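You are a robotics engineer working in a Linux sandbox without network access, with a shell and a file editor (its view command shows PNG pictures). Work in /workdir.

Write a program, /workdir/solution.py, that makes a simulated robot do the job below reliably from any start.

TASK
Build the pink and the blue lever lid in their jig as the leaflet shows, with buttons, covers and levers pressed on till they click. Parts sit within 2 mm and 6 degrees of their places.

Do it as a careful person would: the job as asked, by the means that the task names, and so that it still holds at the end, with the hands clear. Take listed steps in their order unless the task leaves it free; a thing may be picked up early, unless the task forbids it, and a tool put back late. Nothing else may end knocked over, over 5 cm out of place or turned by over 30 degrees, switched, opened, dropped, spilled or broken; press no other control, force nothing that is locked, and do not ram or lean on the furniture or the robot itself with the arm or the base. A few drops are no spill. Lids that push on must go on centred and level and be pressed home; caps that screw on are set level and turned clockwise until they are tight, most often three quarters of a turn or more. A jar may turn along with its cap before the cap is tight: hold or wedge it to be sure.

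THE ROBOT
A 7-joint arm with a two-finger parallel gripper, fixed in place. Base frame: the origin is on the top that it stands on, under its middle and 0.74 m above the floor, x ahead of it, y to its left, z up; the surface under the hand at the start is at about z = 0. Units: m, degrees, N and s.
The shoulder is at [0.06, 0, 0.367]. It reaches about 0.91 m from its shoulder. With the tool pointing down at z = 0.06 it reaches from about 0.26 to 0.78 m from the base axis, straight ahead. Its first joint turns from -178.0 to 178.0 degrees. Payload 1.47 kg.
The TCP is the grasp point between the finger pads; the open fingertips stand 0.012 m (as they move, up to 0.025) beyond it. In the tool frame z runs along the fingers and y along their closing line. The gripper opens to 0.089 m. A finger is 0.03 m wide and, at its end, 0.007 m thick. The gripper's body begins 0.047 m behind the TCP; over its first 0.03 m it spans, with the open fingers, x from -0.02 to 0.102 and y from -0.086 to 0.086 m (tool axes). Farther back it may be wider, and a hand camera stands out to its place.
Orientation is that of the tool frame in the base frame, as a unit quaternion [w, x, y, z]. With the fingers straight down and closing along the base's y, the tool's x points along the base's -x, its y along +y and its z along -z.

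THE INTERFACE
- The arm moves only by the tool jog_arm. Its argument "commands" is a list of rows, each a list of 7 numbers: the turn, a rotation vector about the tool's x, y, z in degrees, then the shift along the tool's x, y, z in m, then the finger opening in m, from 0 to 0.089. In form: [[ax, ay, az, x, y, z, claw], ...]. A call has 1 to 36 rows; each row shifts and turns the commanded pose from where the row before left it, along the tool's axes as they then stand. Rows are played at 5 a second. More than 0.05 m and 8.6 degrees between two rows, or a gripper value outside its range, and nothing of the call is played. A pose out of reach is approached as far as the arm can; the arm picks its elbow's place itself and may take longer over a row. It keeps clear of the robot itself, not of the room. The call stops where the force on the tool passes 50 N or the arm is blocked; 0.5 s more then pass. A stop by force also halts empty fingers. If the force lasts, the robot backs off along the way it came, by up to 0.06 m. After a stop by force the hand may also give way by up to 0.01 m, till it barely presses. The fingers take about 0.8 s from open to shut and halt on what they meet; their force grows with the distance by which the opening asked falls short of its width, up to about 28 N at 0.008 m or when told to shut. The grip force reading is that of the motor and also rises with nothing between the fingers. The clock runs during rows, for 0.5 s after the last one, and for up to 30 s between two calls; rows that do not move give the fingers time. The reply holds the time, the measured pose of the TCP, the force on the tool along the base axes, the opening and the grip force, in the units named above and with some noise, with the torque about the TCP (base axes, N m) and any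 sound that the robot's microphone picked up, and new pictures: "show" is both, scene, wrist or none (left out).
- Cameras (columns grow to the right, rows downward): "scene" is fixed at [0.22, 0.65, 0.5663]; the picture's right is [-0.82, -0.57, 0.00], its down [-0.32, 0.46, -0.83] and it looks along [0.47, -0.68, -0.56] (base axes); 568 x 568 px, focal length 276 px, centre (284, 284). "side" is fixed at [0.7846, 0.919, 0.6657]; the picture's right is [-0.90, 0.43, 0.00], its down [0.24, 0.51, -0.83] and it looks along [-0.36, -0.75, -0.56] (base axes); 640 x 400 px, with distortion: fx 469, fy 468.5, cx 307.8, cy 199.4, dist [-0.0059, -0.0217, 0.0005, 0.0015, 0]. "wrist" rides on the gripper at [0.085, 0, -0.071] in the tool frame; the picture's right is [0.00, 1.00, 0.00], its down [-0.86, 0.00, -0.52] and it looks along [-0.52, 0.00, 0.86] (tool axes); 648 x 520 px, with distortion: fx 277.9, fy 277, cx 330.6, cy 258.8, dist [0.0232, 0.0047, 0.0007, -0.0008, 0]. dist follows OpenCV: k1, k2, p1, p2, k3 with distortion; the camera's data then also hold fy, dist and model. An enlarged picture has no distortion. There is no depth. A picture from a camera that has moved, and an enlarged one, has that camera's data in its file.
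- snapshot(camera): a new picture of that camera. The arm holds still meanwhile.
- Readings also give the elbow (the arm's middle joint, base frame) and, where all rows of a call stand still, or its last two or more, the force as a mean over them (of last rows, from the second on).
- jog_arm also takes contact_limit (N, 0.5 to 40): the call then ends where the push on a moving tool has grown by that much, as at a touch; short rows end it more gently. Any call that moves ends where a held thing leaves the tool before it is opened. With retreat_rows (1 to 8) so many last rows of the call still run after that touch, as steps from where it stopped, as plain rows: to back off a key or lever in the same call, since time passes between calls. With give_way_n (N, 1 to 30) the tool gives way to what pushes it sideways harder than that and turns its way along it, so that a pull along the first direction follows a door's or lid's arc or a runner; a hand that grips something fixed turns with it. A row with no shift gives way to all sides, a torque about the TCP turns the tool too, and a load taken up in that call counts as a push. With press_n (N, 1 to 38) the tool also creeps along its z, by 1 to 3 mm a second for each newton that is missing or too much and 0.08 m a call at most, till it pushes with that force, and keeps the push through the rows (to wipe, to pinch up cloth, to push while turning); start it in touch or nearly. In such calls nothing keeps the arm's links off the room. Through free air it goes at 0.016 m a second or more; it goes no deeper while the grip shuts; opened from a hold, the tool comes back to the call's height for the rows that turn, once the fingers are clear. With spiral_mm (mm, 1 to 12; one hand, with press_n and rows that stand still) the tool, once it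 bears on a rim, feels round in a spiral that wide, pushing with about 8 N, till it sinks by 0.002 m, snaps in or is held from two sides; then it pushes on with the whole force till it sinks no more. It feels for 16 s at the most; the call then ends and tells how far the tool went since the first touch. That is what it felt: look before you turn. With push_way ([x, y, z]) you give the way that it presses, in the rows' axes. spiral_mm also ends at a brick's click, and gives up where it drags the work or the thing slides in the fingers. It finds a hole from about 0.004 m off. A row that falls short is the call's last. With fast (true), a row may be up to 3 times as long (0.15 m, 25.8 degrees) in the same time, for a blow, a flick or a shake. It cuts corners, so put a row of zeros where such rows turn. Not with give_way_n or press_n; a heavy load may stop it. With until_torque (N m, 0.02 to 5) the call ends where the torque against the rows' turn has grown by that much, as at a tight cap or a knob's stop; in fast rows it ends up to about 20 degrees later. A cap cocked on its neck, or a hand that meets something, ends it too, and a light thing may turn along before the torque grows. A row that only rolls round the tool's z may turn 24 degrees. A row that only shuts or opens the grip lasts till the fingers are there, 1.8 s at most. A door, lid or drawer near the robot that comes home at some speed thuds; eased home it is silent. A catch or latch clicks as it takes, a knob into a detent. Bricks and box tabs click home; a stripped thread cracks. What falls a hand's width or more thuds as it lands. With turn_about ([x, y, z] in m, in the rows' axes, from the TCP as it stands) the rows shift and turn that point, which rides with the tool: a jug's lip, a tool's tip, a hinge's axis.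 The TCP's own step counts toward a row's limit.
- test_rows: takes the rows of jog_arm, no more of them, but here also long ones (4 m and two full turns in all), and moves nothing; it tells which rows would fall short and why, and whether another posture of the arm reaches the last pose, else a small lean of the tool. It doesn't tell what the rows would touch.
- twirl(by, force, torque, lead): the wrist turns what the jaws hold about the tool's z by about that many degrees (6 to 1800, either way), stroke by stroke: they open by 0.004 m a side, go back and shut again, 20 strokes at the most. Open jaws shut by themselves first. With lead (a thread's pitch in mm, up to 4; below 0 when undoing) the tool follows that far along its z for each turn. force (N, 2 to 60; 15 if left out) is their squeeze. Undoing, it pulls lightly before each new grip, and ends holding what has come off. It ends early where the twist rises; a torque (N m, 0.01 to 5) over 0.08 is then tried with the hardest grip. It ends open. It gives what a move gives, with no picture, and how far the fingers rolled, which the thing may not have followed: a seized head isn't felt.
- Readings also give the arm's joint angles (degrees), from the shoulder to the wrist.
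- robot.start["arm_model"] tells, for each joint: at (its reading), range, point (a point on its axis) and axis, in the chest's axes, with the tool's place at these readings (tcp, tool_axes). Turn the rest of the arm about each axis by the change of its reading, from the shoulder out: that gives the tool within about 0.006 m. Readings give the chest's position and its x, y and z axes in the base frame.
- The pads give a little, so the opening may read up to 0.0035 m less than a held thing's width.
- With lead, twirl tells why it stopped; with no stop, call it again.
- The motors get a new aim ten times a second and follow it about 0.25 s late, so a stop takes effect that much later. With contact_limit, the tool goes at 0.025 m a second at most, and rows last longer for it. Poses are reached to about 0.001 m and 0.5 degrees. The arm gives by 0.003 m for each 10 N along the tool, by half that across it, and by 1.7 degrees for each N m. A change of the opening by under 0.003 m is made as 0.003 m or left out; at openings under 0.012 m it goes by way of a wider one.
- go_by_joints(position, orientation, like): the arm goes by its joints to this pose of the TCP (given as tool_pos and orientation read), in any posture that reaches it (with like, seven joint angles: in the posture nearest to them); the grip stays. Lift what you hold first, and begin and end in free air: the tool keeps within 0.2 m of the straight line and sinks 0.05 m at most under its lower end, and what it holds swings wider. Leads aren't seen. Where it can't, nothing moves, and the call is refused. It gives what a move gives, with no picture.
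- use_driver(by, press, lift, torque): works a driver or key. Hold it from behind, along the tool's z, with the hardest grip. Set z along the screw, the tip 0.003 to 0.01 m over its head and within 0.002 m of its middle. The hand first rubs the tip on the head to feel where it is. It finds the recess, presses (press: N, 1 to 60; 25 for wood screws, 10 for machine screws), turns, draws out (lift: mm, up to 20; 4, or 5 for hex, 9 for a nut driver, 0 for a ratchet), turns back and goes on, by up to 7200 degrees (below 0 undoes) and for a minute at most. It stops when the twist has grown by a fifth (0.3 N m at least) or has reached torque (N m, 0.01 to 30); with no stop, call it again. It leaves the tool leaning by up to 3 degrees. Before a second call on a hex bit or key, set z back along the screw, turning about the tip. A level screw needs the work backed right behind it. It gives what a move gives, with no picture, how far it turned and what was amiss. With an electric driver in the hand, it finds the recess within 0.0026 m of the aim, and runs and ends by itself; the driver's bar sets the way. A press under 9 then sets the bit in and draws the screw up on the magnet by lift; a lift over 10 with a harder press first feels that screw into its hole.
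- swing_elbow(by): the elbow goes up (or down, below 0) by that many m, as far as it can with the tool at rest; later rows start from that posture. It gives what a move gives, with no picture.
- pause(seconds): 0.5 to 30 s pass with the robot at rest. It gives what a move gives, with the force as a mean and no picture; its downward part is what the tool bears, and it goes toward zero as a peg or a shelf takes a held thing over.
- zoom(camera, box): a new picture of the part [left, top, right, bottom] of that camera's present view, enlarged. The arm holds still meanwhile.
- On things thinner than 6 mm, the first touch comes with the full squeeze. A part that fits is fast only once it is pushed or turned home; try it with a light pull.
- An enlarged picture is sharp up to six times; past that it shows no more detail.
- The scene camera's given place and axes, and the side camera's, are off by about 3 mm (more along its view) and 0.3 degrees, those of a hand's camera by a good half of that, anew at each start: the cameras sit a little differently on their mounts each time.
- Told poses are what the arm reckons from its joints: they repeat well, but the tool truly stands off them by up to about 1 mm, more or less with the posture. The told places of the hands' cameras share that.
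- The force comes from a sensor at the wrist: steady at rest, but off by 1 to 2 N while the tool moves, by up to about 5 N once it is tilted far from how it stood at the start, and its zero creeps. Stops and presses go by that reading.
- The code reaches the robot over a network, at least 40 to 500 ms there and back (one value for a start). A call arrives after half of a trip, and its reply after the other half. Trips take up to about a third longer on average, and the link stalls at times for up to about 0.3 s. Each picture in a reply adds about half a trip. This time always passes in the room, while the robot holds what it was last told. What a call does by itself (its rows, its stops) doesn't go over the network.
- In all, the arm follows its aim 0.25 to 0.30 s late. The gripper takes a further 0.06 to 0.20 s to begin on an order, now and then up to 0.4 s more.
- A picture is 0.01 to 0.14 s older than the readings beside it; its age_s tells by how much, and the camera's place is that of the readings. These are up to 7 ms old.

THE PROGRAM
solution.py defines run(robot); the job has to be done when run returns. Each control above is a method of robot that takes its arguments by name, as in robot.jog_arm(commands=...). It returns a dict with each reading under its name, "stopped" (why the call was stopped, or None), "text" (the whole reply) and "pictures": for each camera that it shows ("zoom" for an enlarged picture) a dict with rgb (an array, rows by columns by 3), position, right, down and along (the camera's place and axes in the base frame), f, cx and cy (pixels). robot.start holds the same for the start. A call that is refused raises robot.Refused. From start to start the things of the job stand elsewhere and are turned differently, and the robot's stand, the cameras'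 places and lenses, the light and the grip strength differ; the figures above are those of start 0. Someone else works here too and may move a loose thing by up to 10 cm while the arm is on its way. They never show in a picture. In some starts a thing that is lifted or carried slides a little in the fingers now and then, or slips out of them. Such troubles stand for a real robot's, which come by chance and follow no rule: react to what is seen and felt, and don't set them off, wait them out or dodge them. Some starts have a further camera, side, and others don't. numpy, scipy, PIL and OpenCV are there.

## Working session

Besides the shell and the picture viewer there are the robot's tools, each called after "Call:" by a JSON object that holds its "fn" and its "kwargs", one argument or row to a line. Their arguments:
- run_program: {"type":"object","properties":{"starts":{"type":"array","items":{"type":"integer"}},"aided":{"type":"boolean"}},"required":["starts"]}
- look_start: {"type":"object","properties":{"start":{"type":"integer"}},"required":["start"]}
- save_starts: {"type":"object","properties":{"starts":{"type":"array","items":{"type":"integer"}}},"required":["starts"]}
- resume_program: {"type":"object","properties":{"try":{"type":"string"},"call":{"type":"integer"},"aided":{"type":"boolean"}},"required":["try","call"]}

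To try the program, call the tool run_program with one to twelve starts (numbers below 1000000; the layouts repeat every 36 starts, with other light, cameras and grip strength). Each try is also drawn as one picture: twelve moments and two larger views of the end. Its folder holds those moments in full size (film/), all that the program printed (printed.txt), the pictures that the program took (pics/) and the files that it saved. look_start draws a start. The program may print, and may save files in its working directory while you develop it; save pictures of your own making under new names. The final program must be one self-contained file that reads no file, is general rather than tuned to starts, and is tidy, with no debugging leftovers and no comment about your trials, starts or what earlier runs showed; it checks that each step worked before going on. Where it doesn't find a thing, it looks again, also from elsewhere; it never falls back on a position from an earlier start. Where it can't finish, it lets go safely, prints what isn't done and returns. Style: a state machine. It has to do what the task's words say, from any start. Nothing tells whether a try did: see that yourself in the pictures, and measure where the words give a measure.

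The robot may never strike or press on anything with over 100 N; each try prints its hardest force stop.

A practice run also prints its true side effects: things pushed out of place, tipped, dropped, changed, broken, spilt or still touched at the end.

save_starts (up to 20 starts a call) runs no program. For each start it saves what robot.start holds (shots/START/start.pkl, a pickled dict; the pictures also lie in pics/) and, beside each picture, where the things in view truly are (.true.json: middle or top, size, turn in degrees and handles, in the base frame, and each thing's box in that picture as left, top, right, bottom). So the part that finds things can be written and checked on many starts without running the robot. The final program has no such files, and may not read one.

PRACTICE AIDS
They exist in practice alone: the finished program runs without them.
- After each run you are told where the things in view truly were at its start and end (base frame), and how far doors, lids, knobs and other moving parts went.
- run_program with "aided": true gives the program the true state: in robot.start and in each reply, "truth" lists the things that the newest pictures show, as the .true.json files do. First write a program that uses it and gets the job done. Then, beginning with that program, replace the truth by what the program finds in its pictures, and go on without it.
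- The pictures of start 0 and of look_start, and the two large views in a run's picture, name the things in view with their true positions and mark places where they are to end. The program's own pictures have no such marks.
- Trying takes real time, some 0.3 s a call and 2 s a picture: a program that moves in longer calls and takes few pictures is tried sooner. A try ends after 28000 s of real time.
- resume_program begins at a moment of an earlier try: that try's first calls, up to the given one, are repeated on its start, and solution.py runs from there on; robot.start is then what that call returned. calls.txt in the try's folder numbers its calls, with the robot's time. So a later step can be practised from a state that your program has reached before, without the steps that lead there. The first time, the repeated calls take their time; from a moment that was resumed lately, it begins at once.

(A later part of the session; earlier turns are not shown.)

```bash
cd /workdir/dev; cat src/i_job.py
```

```text
# --------------------------------------------------------------------- job

# The heights are those of the part's origin over the bench: where it sits in the end, where it is looked at in the
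# hand, where it is still free, the most that counts as in, and the lowest that the hand takes it. The part is lined up
# with its base, and tried with one shift after another. A part that clicks is pressed at a point of its top.
Stage = namedtuple("Stage", "part base seat hover free inside lowest force shifts pressed_at")
ROUND_ABOUT = [0 * X, 0 * X, *1.2 * compass(np.arange(0, 720, 144))]
SIDE_TO_SIDE = [(x, y, 0) for y in (0, 0, 0.6, -0.6, 1.1, -1.1) for x in (-0.5, -1.2)]
STAGES = (Stage("valve", "jig", 12, 42, 30, 15.5, 9, 6, ROUND_ABOUT, None),
          Stage("seal", "valve", 16.3, 72, 62, 22, 14, 10, ROUND_ABOUT, None),
          Stage("stopper", "jig", 20, 72, 62, 23, 17, 6, ROUND_ABOUT, None),
          Stage("spring", "stopper", 33.3, 72, 64, 45, 39, 4, ROUND_ABOUT[:2], None),
          Stage("button", "stopper", 50, 72, 62, 54, 47, 5, ROUND_ABOUT, (0, 0, 11)),
          Stage("cover", "stopper", 38.5, 72, 52, 42, 36, 6, ROUND_ABOUT, (0, 0, 26.8)),
          Stage("lever", "cover", 61.2, 84, 74, 63.8, 59, 2, SIDE_TO_SIDE, (29, 0, 3.6)))
HOOK = np.array([31, 0, -3])
NESTS = {"pink": 55, "blue": -55}
LEVER_SHIFT = -20.1


class Job:
    """The state machine. Each state does its share and gives the next state, or raises a Trouble."""
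    PATIENCE = 7

    def __init__(self, robot):
        self.robot = robot
        self.arm, self.room = Arm(robot), Room()
        self.pilot, self.eye = Pilot(self.arm, self.room), Eye(robot, self.arm)
        self.planner = Planner(self.pilot)
        self.steps = list(product(STAGES, NESTS))
        self.built = {colour: {} for colour in NESTS}
        self.scout = self.jig = self.part = self.hold = self.last_place = None
        self.is_needed = self.direct = False
        self.troubles = self.attempts = self.set_downs = self.clicks_before = 0
        self.shunned = []

    def run(self, state):
        while state:
            note('STATE', state.__name__, *((self.stage.part, self.colour) if self.steps else ()), '%.0f s' % (_tm.time() - _T0), 'call', self.robot.n)  #dbg
            snap(self, state)  #dbg
            try:
                state = state()
            except (Trouble, self.robot.Refused) as trouble:
                print(f"{self.step_name}: {trouble}")
                note('TROUBLE', trouble)  #dbg
                self.troubles += 1
                state = self.recover if self.troubles < self.PATIENCE else self.give_up

    # What the present step is about

    @property
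    def stage(self):
        return self.steps[0][0]

    @property
    def colour(self):
        return self.steps[0][1]

    @property
    def step_name(self):
        return f"{self.stage.part} of the {self.colour} lid" if self.steps else "last look"

    @property
    def base(self):
        return self.built[self.colour].get(self.stage.base, self.jig)

    def seat(self):
        """Where the part belongs. The nest's x is the way of the cover's pointer, away from the labels."""
        nest = self.jig.pose @ frame(X * NESTS[self.colour], Z * -90)
        place = place_of(nest if self.base is self.jig else self.base.pose) * (1, 1, 0) + Z * self.stage.seat
        if self.stage.part == "lever":
            return frame(place, Z * heading_of(self.base.pose[:3, 0])) @ frame(X * LEVER_SHIFT)
        return frame(place, Z * heading_of(nest[:3, 0]))

    def lookalikes(self):
        """The loose things of the kind and colour that the present step needs."""
        return [part for part in self.room.named(self.stage.part) if part.colour == self.colour or part.colour not in NESTS]

    def candidates(self):
        """The well seen parts that would do for the present step. The pink lid has the darker lever."""
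        parts = [part for part in self.lookalikes() if part.weight > SURE]
        if self.stage.part == "lever":
            wanted = 2 if self.colour == "pink" else 1
            parts = sorted(parts, key=lambda lever: -lever.weight)[:wanted]
            return [min(parts, key=lambda lever: np.mean(lever.tints))] if len(parts) == wanted else []
        return sorted(parts, key=lambda part: norm(part.middle - self.jig.middle))

    def goal(self):
        """The part's pose at the end of the hand's way; from there it drops to its seat."""
        return raised(self.seat(), max(0, self.stage.lowest - self.stage.seat))

    def is_holding(self):
        return self.pilot.load is not None and self.arm.gap > 1 and -3.8 < self.arm.gap - self.hold.grip.width < 2

    def check_grip(self):
        if not self.is_holding():
            raise Trouble("it slipped out of the fingers")

    # Getting to know the room

    def find_bench(self):
        found = find_leaflet([View(picture) for picture in self.robot.start["pictures"].values()])
        note('leaflet', show(found.pose), found.support)  #dbg
        leaflet = Thing("leaflet", LEAFLET, found.pose, 8)
        self.room.fixed += [leaflet, Thing("walls", WALLS, found.pose, 10)]
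        self.scout = Scout(self.pilot, self.eye, leaflet)
        return self.find_jig

    def find_jig(self):
        """Finds the jig, and from looks at it from several sides also how the camera sits on the hand."""
        self.room.loose = []
        if not self.scout.search(lambda: self.room.named("jig"), self.scout.spots.mean(0)):
            raise Trouble("the jig is nowhere to be seen")
        jig = max(self.room.loose, key=lambda thing: thing.weight)
        views, side = [], np.sign(spin_of(self.arm.aim)) or 1
        for spin in (side * 110, 0, side * -110):
            azimuth = heading_of(jig.middle - PIVOT)
            poses = [frame(jig.middle + 170 * Z + out * compass(azimuth)) @ hand_turn(azimuth + spin - 90, 0) @ frame(-20 * X)
                     for out in (0, 25, 50, -25)]
            if any(is_roomy(pose) and self.pilot.try_travel(pose, OPEN) for pose in poses):
                views.append(self.eye.look(jig.corners + 8 * CUBE[:, None]))
        if len(views) < 2:
            raise Trouble("there is no place to look at the jig from")
        pose = max((jig.pose, jig.pose @ frame(10 * Y, 180 * Z)), key=lambda pose: label_contrast(pose, views))
        mounts = [view.pose for view in views]
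        found = fit(JIG, pose, views, (4, 4, 0, 0, 0, 2), mount_spread=(2, 2, 3, 0.25, 0.25, 0.25))
        note('jig', show(found.pose), found.support, label_contrast(found.pose, views), show(inverse(mounts[0]) @ views[0].pose))  #dbg
        if found.support < 0.3 or label_contrast(found.pose, views) < 0.1:
            raise Trouble("that is not the jig")
        self.eye.mount = self.eye.mount @ inverse(mounts[0]) @ views[0].pose
        self.jig = Thing("jig", JIG, found.pose, 0.8)
        self.room.fixed.append(self.jig)
        self.room.loose, self.scout.kinds = [], list(KINDS.values())
        return self.survey

    def survey(self):
        self.scout.search()
        return self.choose

    # Taking a part

    def choose(self):
        """Picks the part for this step, or else what is in its way."""
        if not self.candidates():
            self.part = max((part for part in self.lookalikes() if part.weight <= SURE), key=lambda part: part.weight, default=None)
            if self.part:
                return self.inspect
            if not self.scout.search(self.candidates, self.last_place):
                self.troubles += 1
                raise Trouble("it is nowhere to be seen")
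        parts = self.candidates()
        if any(self.plan(part) for part in parts):
            return self.approach
        self.part = next((part for part in parts if not part.examined), None)
        if self.part:
            return self.inspect
        if any(self.plan(self.planner.blocker(part)) for part in parts):
            return self.approach
        self.last_place, self.shunned = parts[0].middle, []
        self.room.loose.remove(parts[0])
        raise Trouble("the hand cannot get at it")

    def plan(self, part):
        """Chooses a hold on the part, and tells whether there is one."""
        if part is None:
            return False
        self.part = part
        self.is_needed = part in self.candidates()
        goal = self.goal() if self.is_needed else None
        self.hold, self.direct = self.planner.plan(part, goal, self.shunned, self.set_downs > 0)
        if self.hold:  #dbg
            note('plan', self.part.name, show(self.part.pose), polar(self.hold.pose), 'open', self.hold.opening, 'cost %.1f' % self.hold.cost, self.direct)  #dbg
        return self.hold is not None

    def inspect(self):
        """Takes a closer look at a part that was badly seen or seems to be out of the hand's reach."""
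        self.last_place = self.part.middle
        self.scout.visit(self.part)
        if self.scout.examine(self.part) is None:
            raise Trouble("it is not where it seemed to be")
        return self.choose

    def approach(self):
        """Hovers over the part and looks at it, till the hand stands right for what it sees."""
        for _ in range(5):
            if not self.pilot.try_travel(backed(self.hold.pose, HOVER), self.hold.opening):
                self.shunned.append(self.hold.pose)
                raise Trouble("there is no free way to it")
            self.last_place = self.part.middle
            part = self.scout.examine(self.part)
            if part is None:
                self.shunned.append(self.hold.pose)
                raise Trouble("it is no longer where it was")
            if not self.plan(part):
                return self.choose
            if agree(self.arm.aim, backed(self.hold.pose, HOVER), 14, 16):
                return self.grasp
        raise Trouble("it looks different from each side")

    def grasp(self):
        arm, hold, part = self.arm, self.hold, self.part
        self.pilot.travel(backed(hold.pose, HOVER), hold.opening)
        if arm.feel(hold.pose, 5, 6) and norm(place_of(arm.pose - hold.pose)) > 1.5:
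            self.shunned += [hold.pose, hold.pose @ turned(Z, 180)]
            arm.go(backed(arm.aim, HOVER))
            raise Trouble("the fingers met something on their way down")
        arm.grip(0)
        held = inverse(arm.pose) @ hold.pose @ hold.held
        self.pilot.load = replace(part, pose=frame(Y * (hold.held - held)[1, 3]) @ held, examined=False)
        note('grasped', arm.gap, show(inverse(hold.pose) @ arm.pose))  #dbg
        if not self.is_holding():
            self.pilot.load = None
            self.shunned.append(hold.pose)
            arm.grip(hold.opening)
            arm.go(backed(arm.aim, HOVER))
            raise Trouble("the fingers did not close on it")
        self.room.loose.remove(part)
        self.attempts = 0
        if not arm.go(backed(hold.pose, HOVER)):
            raise Trouble(f"the arm {arm.stopped}")
        self.check_grip()
        return self.carry if self.direct else self.set_down

    def set_down(self):
        """Stands the held part on a free spot of the bench, from where it can be taken in a better way."""
        arm, load, opening = self.arm, self.pilot.load, self.hold.grip.width + 12
        pose = self.planner.resting(load, opening, self.scout.spots, self.goal() if self.is_needed else None)
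        self.pilot.travel(backed(pose, 40))
        arm.feel(backed(pose, -2), 3, 6)
        self.check_grip()
        arm.grip(opening)
        self.set_downs += 1
        load.pose, self.pilot.load = arm.pose @ load.pose, None
        self.last_place = load.middle
        self.room.loose.append(load)
        arm.go(backed(arm.aim, HOVER))
        self.scout.examine(load)
        if self.set_downs > 4:
            raise Trouble("it cannot be taken in a way that leads to its seat")
        return self.choose

    # Building it in

    def carry(self):
        """Brings the part over its seat; the lever to one side of it, where it does not hide the cover."""
        load = self.pilot.load
        seat = self.planner.placing(load.name, load.pose, self.goal())
        if seat is None:
            return self.set_down
        hover = raised(seat @ inverse(load.pose), self.stage.hover - seat[2, 3])
        inward = -np.sign(NESTS[self.colour]) * self.jig.pose[:3, 0]
        poses = [frame(inward * aside) @ hover for aside in ((44, -44, 0) if load.name == "lever" else (0,))]
        if not any(is_roomy(pose) and self.pilot.try_travel(pose) for pose in poses):
            self.pilot.travel(hover)
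        return self.line_up

    def line_up(self):
        """Measures the held part and its base in one picture."""
        arm, load, base = self.arm, self.pilot.load, self.base
        held = replace(load, pose=arm.pose @ load.pose)
        nest = place_of(self.seat()) * (1, 1, 0) + 33 * compass(np.arange(0, 360, 30))
        around = (held.corners + 4 * CUBE[:, None]).reshape(-1, 3)
        under = base.corners if base.name == "cover" else np.vstack([nest + 20 * Z, nest + Z * self.stage.seat])
        view = self.eye.look(np.vstack([around, under]))
        self.check_grip()
        found = fit_held(held, view, arm.pose, self.hold.grip.centre)
        note('held', (moved(inverse(arm.pose) @ found.pose, self.hold.grip.centre) - moved(load.pose, self.hold.grip.centre)).round(1), turn_of(inverse(arm.pose) @ found.pose @ inverse(load.pose)), '%.2f' % found.support)  #dbg
        if found.support < 0.17:
            raise Trouble("it has shifted in the fingers")
        held.pose, load.pose = found.pose, inverse(arm.pose) @ found.pose
        if load.name == "cover" and pointed(held, view) is not held.pose:
            load.pose = load.pose @ turned(Z, 180)
            raise Trouble("it is held back to front")
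        turn = 2.5 * (base.name == "cover")
        seen = fit(base.shape, base.pose, [view], (0.8, 0.8, 0, 0, 0, turn), [held, *self.room.screens(base)])
        note('base', base.name, (place_of(seen.pose) - place_of(base.pose)).round(1), turn_of(inverse(base.pose) @ seen.pose), '%.2f' % seen.support)  #dbg
        if seen.support > 0.25:
            base.pose = seen.pose
        return self.insert

    def insert(self):
        """Lowers the part by feel. Where it stalls on a rim, it is lined up anew and tried a little to the side."""
        arm, stage, load = self.arm, self.stage, self.pilot.load
        seat = self.seat() @ frame(stage.shifts[self.attempts])
        if KINDS[load.name].is_round:
            held = arm.pose @ load.pose
            seat = frame(place_of(seat), swing(held[:3, 2], Z)) @ frame(turn=turn_of(held))
        lead, tip = (HOOK, frame(HOOK, 8 * Y) @ frame(-HOOK)) if load.name == "lever" else (0 * Z, SAME)
        start = raised(seat @ tip @ inverse(load.pose), stage.free - stage.seat)
        self.clicks_before = arm.clicks
        if not arm.go(start):
            raise Trouble(f"the arm {arm.stopped}")
        arm.centre(start, 0.4, moved(load.pose, lead))
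        if load.name == "lever":
            self.hook_in(load.pose @ inverse(tip) @ inverse(load.pose))
        else:
            self.push_in()
        note('insert', self.attempts, 'height %.1f' % self.height(), 'off', show(inverse(self.seat()) @ arm.pose @ load.pose))  #dbg
        self.check_grip()
        if self.height() < stage.inside:
            return self.release
        arm.go(raised(arm.aim, stage.hover - self.height()))
        self.attempts += 1
        if self.attempts == len(stage.shifts):
            raise Trouble("it does not go in")
        return self.carry

    def height(self, point=(0, 0, 0)):
        """How high this point of the held part is."""
        return moved(self.arm.pose @ self.pilot.load.pose, point)[2]

    def lower(self, height, point=(0, 0, 0)):
        self.arm.feel(raised(self.arm.aim, height - self.height(point)), self.stage.force)

    def push_in(self):
        stage = self.stage
        self.lower(stage.lowest)
        if self.height() > stage.inside and stage.part != "spring":
            note('rub at %.1f' % self.height())  #dbg
            self.arm.rub(2, 1.2)
            self.lower(stage.lowest)

    def hook_in(self, levelling):
        """Dips the tipped lever's hook into the slot. Laid level from there, the lever turns the slot into line."""
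        hooked = self.stage.seat + HOOK[2] + 1
        self.lower(hooked, HOOK)
        note('hook at %.1f' % (self.height(HOOK) - hooked), (moved(inverse(self.seat()) @ self.arm.pose @ self.pilot.load.pose, HOOK) - HOOK).round(1))  #dbg
        if self.height(HOOK) < hooked + 3.5:
            self.arm.feel(self.arm.aim @ levelling, 6, 2)
            self.lower(self.stage.lowest)

    def release(self):
        """Lets go, and sees whether the part sits in its place."""
        arm, load, stage = self.arm, self.pilot.load, self.stage
        arm.grip(self.hold.grip.width + 7)
        self.pilot.load = None
        arm.go(raised(arm.aim, 50))
        seat = self.seat()
        self.part = Thing(load.name, load.shape, seat, 0.8, load.colour)
        self.last_place = self.part.middle
        view = self.eye.look(self.part.corners + 12 * CUBE[:, None])
        flat = not KINDS[load.name].is_round
        tip = 4 if load.name == "lever" else 0.5
        found = fit(load.shape, seat, [view], (1, 1, 0.5, 0.5, tip, 2 * flat), self.room.screens(), axes=seat)
        note('seated', show(inverse(seat) @ found.pose), '%.2f %d' % found[1:])  #dbg
        if found.support < 0.15:
            raise Trouble("it is not in its place")
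        self.part.pose = frame(place_of(found.pose) * (1, 1, 0) + Z * stage.seat, Z * heading_of(found.pose[:3, 0]))
        self.built[self.colour][load.name] = self.part
        self.room.fixed.append(self.part)
        return self.press if stage.pressed_at and arm.clicks == self.clicks_before else self.next_step

    def press(self):
        """Presses with the shut fingers, harder and harder, till the part clicks."""
        arm, part = self.arm, self.part
        touch = self.planner.pressing(part, self.stage.pressed_at)
        self.pilot.travel(raised(touch, 20), 0)
        arm.centre(touch, 0.8)
        idle = arm.force[2]
        arm.feel(raised(arm.aim, -26), 3)
        for _ in range(16):
            if arm.clicks > self.clicks_before or arm.force[2] - idle > 45 or not arm.play([raised(arm.aim, -1.3)]):
                break
        note('pressed', arm.clicks - self.clicks_before, 'force %.1f' % (arm.force[2] - idle), show(inverse(touch) @ arm.pose)[:3])  #dbg
        arm.go(raised(touch, 35))
        if arm.clicks == self.clicks_before:
            raise Trouble("it did not click")
        return self.next_step

    def next_step(self):
        self.steps.pop(0)
        self.troubles, self.set_downs, self.shunned = 0, 0, []
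        return self.choose if self.steps else self.finish

    # Ending, and getting out of trouble

    def finish(self):
        self.pilot.travel(raised(self.arm.aim, 100), OPEN)
        self.eye.look(self.jig.corners + 40 * Z)  #dbg
        print("Both lids are built.")

    def recover(self):
        """Finds out how things stand and goes on from there."""
        arm = self.arm
        arm.rest()
        if self.jig is None:
            return self.find_jig if self.scout else self.find_bench
        if not self.steps:
            return self.finish
        if self.stage.part in self.built[self.colour]:
            return self.press
        if self.is_holding():
            return self.set_down
        if self.pilot.load:
            self.pilot.load, self.last_place = None, place_of(arm.pose)
        return self.choose

    def give_up(self):
        """Puts down what the hand holds, draws the hand clear and tells what is left."""
        try:
            if self.is_holding():
                self.set_down()
            self.pilot.travel(raised(self.arm.aim, 60))
        except (Trouble, self.robot.Refused) as trouble:
            print(f"Letting go: {trouble}")
        print("Not done:", ", ".join(f"{stage.part} of the {colour} lid" for stage, colour in self.steps))


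def run(robot):
    job = Job(robot)
    job.run(job.find_bench)
```

Call:
{"fn": "run_program", "kwargs": {
  "starts": [27,28,29,30,31]
}}

```text
start 27: the program ran to its end; ended at 926 s after 459 calls; force stops 0; side effects: none; picture: runs/030_start27/film.png
truly, at the start (base frame, m): lid valve middle [0.432, -0.284, 0.023], turned 20.0 degrees; valve seal middle [0.328, 0.094, 0.006], turned 121.0 degrees; lid stopper middle [0.231, -0.05, 0.012], turned -4.0 degrees; valve spring middle [0.368, 0.163, 0.008], turned 0.0 degrees; lid valve middle [0.378, -0.222, 0.023], turned 21.0 degrees; valve seal middle [0.305, -0.392, 0.006], turned 107.0 degrees; lid stopper middle [0.222, -0.398, 0.012], turned -169.0 degrees; valve spring middle [0.431, -0.18, 0.008], turned 172.0 degrees; valve button middle [0.397, -0.046, 0.006], turned 18.0 degrees; lid cover middle [0.17, 0.13, 0.014], turned 40.0 degrees; lid lever middle [0.336, -0.057, 0.005], turned 24.0 degrees; valve button middle [0.379, -0.392, 0.006], turned -52.0 degrees; lid cover middle [0.311, -0.47, 0.014], turned -86.0 degrees; lid lever middle [0.445, -0.597, 0.005], turned 124.0 degrees; leaflet middle [0.579, -0.24, 0.133], turned -90.0 degrees
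truly, at the end (base frame, m): lid valve middle [0.266, -0.185, 0.035], turned 22.0 degrees; valve seal middle [0.266, -0.295, 0.022], turned 50.0 degrees; lid stopper middle [0.266, -0.185, 0.032], turned -35.0 degrees; valve spring middle [0.266, -0.295, 0.041], turned -87.0 degrees; lid valve middle [0.266, -0.295, 0.035], turned -11.0 degrees; valve seal middle [0.266, -0.185, 0.022], turned 125.0 degrees; lid stopper middle [0.266, -0.295, 0.032], turned -159.0 degrees; valve spring middle [0.266, -0.185, 0.041], turned 148.0 degrees; valve button middle [0.474, -0.446, 0.007], turned 54.0 degrees; lid cover middle [0.17, 0.13, 0.014], turned 40.0 degrees; lid lever middle [0.336, -0.057, 0.005], turned 24.0 degrees; valve button middle [0.266, -0.185, 0.056], turned -42.0 degrees; lid cover middle [0.311, -0.47, 0.014], turned -86.0 degrees; lid lever middle [0.445, -0.597, 0.005], turned 124.0 degrees; leaflet middle [0.579, -0.24, 0.133], turned -90.0 degrees
valve of the pink lid: it is no longer where it was
button of the blue lid: the arm the held thing left the tool; the commanded pose is now the measured one
button of the blue lid: the hand cannot get at it
button of the blue lid: the hand cannot get at it
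button of the blue lid: the hand cannot get at it
button of the blue lid: the hand cannot get at it
button of the blue lid: the hand cannot get at it
button of the blue lid: the hand cannot get at it
Not done: button of the blue lid, cover of the pink lid, cover of the blue lid, lever of the pink lid, lever of the blue lid

start 28: the program ran to its end; ended at 658 s after 449 calls; force stops 0; side effects: none; picture: runs/030_start28/film.png
truly, at the start (base frame, m): lid valve middle [0.602, 0.258, 0.023], turned 46.0 degrees; valve seal middle [0.598, 0.144, 0.006], turned 113.0 degrees; lid stopper middle [0.556, 0.201, 0.012], turned -138.0 degrees; valve spring middle [0.674, 0.337, 0.008], turned -130.0 degrees; lid valve middle [0.269, -0.058, 0.023], turned -47.0 degrees; valve seal middle [0.158, -0.06, 0.006], turned -134.0 degrees; lid stopper middle [0.373, -0.098, 0.012], turned -105.0 degrees; valve spring middle [0.262, 0.074, 0.008], turned -44.0 degrees; valve button middle [0.595, 0.419, 0.006], turned 11.0 degrees; lid cover middle [0.441, 0.293, 0.014], turned -171.0 degrees; lid lever middle [0.5, 0.111, 0.005], turned -126.0 degrees; valve button middle [0.227, -0.32, 0.006], turned 153.0 degrees; lid cover middle [0.452, -0.02, 0.014], turned 108.0 degrees; lid lever middle [0.3, -0.191, 0.005], turned 98.0 degrees; leaflet middle [0.603, -0.13, 0.133], turned -135.0 degrees
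truly, at the end (base frame, m): lid valve middle [0.332, 0.029, 0.035], turned 19.0 degrees; valve seal middle [0.41, 0.107, 0.022], turned 116.0 degrees; lid stopper middle [0.41, 0.107, 0.032], turned -143.0 degrees; valve spring middle [0.332, 0.029, 0.041], turned -149.0 degrees; lid valve middle [0.41, 0.107, 0.035], turned -23.0 degrees; valve seal middle [0.332, 0.029, 0.022], turned 136.0 degrees; lid stopper middle [0.332, 0.029, 0.032], turned -81.0 degrees; valve spring middle [0.411, 0.107, 0.041], turned -39.0 degrees; valve button middle [0.332, 0.029, 0.056], turned -29.0 degrees; lid cover middle [0.412, 0.105, 0.052], turned -45.0 degrees; lid lever middle [0.396, 0.12, 0.063], turned -45.0 degrees; valve button middle [0.41, 0.107, 0.056], turned -131.0 degrees; lid cover middle [0.333, 0.027, 0.052], turned -46.0 degrees; lid lever middle [0.318, 0.043, 0.063], turned -46.0 degrees; leaflet middle [0.603, -0.13, 0.133], turned -135.0 degrees
Both lids are built.

start 29: the program ran to its end; ended at 973 s after 485 calls; force stops 0; side effects: none; picture: runs/030_start29/film.png
truly, at the start (base frame, m): lid valve middle [0.464, 0.047, 0.023], turned 133.0 degrees; valve seal middle [0.43, 0.3, 0.006], turned -173.0 degrees; lid stopper middle [0.545, 0.146, 0.012], turned 167.0 degrees; valve spring middle [0.612, 0.204, 0.008], turned -169.0 degrees; lid valve middle [0.343, -0.099, 0.023], turned -164.0 degrees; valve seal middle [0.327, -0.25, 0.006], turned -69.0 degrees; lid stopper middle [0.409, -0.013, 0.012], turned 93.0 degrees; valve spring middle [0.199, -0.227, 0.008], turned -91.0 degrees; valve button middle [0.608, 0.054, 0.006], turned -137.0 degrees; lid cover middle [0.569, 0.341, 0.014], turned -77.0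 degrees; lid lever middle [0.657, 0.276, 0.005], turned 134.0 degrees; valve button middle [0.242, -0.023, 0.006], turned -117.0 degrees; lid cover middle [0.364, -0.354, 0.014], turned -151.0 degrees; lid lever middle [0.209, -0.006, 0.005], turned -6.0 degrees; leaflet middle [0.593, -0.155, 0.133], turned -135.0 degrees
truly, at the end (base frame, m): lid valve middle [0.333, 0.028, 0.035], turned 138.0 degrees; valve seal middle [0.41, 0.106, 0.022], turned 153.0 degrees; lid stopper middle [0.41, 0.107, 0.032], turned 157.0 degrees; valve spring middle [0.41, 0.107, 0.041], turned -167.0 degrees; lid valve middle [0.41, 0.107, 0.035], turned -139.0 degrees; valve seal middle [0.333, 0.028, 0.022], turned -25.0 degrees; lid stopper middle [0.333, 0.028, 0.032], turned 97.0 degrees; valve spring middle [0.333, 0.028, 0.041], turned -32.0 degrees; valve button middle [0.333, 0.028, 0.056], turned -132.0 degrees; lid cover middle [0.411, 0.106, 0.052], turned -46.0 degrees; lid lever middle [0.396, 0.121, 0.063], turned -46.0 degrees; valve button middle [0.41, 0.107, 0.056], turned -95.0 degrees; lid cover middle [0.335, 0.027, 0.052], turned -45.0 degrees; lid lever middle [0.319, 0.042, 0.063], turned -45.0 degrees; leaflet middle [0.593, -0.155, 0.133], turned -135.0 degrees
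valve of the pink lid: it is no longer where it was
stopper of the pink lid: the arm the held thing left the tool; the commanded pose is now the measured one
Both lids are built.

start 30: the program ran to its end; ended at 606 s after 373 calls; force stops 0; side effects: none; picture: runs/030_start30/film.png
truly, at the start (base frame, m): lid valve middle [0.504, -0.01, 0.023], turned -175.0 degrees; valve seal middle [0.69, 0.289, 0.006], turned -99.0 degrees; lid stopper middle [0.503, 0.12, 0.012], turned 139.0 degrees; valve spring middle [0.491, 0.305, 0.008], turned 134.0 degrees; lid valve middle [0.6, 0.051, 0.023], turned -145.0 degrees; valve seal middle [0.256, -0.183, 0.006], turned -75.0 degrees; lid stopper middle [0.335, -0.08, 0.012], turned -153.0 degrees; valve spring middle [0.295, -0.13, 0.008], turned -139.0 degrees; valve button middle [0.414, 0.233, 0.006], turned 103.0 degrees; lid cover middle [0.597, 0.163, 0.014], turned -57.0 degrees; lid lever middle [0.467, 0.193, 0.005], turned -142.0 degrees; valve button middle [0.285, -0.372, 0.006], turned -145.0 degrees; lid cover middle [0.349, -0.307, 0.014], turned 149.0 degrees; lid lever middle [0.396, -0.025, 0.005], turned -105.0 degrees; leaflet middle [0.593, -0.155, 0.133], turned -135.0 degrees
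truly, at the end (base frame, m): lid valve middle [0.411, 0.106, 0.035], turned -155.0 degrees; valve seal middle [0.332, 0.028, 0.022], turned -111.0 degrees; lid stopper middle [0.411, 0.106, 0.032], turned 154.0 degrees; valve spring middle [0.611, 0.05, 0.006], turned 57.0 degrees; lid valve middle [0.332, 0.028, 0.035], turned -142.0 degrees; valve seal middle [0.411, 0.106, 0.022], turned -11.0 degrees; lid stopper middle [0.332, 0.028, 0.032], turned -128.0 degrees; valve spring middle [0.411, 0.105, 0.041], turned -95.0 degrees; valve button middle [0.414, 0.233, 0.006], turned 103.0 degrees; lid cover middle [0.597, 0.163, 0.014], turned -57.0 degrees; lid lever middle [0.467, 0.193, 0.005], turned -142.0 degrees; valve button middle [0.285, -0.372, 0.006], turned -145.0 degrees; lid cover middle [0.349, -0.307, 0.014], turned 149.0 degrees; lid lever middle [0.396, -0.025, 0.005], turned -105.0 degrees; leaflet middle [0.593, -0.155, 0.133], turned -135.0 degrees
spring of the blue lid: the arm the held thing left the tool; the commanded pose is now the measured one
spring of the blue lid: it is no longer where it was
spring of the blue lid: it looks different from each side
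spring of the blue lid: it looks different from each side
spring of the blue lid: it looks different from each side
spring of the blue lid: it looks different from each side
spring of the blue lid: it looks different from each side
Not done: spring of the blue lid, button of the pink lid, button of the blue lid, cover of the pink lid, cover of the blue lid, lever of the pink lid, lever of the blue lid

start 31: the program ran to its end; ended at 696 s after 455 calls; force stops 0; side effects: none; picture: runs/030_start31/film.png
truly, at the start (base frame, m): lid valve middle [0.596, 0.484, 0.023], turned 168.0 degrees; valve seal middle [0.512, 0.334, 0.006], turned -31.0 degrees; lid stopper middle [0.475, 0.073, 0.012], turned -36.0 degrees; valve spring middle [0.67, 0.214, 0.008], turned -31.0 degrees; lid valve middle [0.253, 0.09, 0.023], turned -29.0 degrees; valve seal middle [0.36, 0.031, 0.006], turned -34.0 degrees; lid stopper middle [0.546, 0.123, 0.012], turned 31.0 degrees; valve spring middle [0.401, -0.167, 0.008], turned -77.0 degrees; valve button middle [0.737, 0.201, 0.006], turned 20.0 degrees; lid cover middle [0.401, 0.341, 0.014], turned -155.0 degrees; lid lever middle [0.767, 0.314, 0.005], turned -91.0 degrees; valve button middle [0.343, -0.177, 0.006], turned -74.0 degrees; lid cover middle [0.396, -0.055, 0.014], turned 69.0 degrees; lid lever middle [0.296, -0.034, 0.005], turned -130.0 degrees; leaflet middle [0.628, -0.049, 0.133], turned -135.0 degrees
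truly, at the end (base frame, m): lid valve middle [0.368, 0.135, 0.035], turned 151.0 degrees; valve seal middle [0.368, 0.135, 0.022], turned -48.0 degrees; lid stopper middle [0.446, 0.213, 0.032], turned -22.0 degrees; valve spring middle [0.446, 0.213, 0.041], turned -25.0 degrees; lid valve middle [0.446, 0.213, 0.035], turned -26.0 degrees; valve seal middle [0.446, 0.212, 0.022], turned -15.0 degrees; lid stopper middle [0.368, 0.135, 0.032], turned 34.0 degrees; valve spring middle [0.368, 0.135, 0.041], turned -17.0 degrees; valve button middle [0.446, 0.213, 0.056], turned 33.0 degrees; lid cover middle [0.447, 0.212, 0.052], turned -46.0 degrees; lid lever middle [0.432, 0.227, 0.063], turned -45.0 degrees; valve button middle [0.368, 0.135, 0.056], turned -19.0 degrees; lid cover middle [0.369, 0.134, 0.052], turned -45.0 degrees; lid lever middle [0.354, 0.149, 0.063], turned -45.0 degrees; leaflet middle [0.628, -0.049, 0.133], turned -135.0 degrees
Both lids are built.
```

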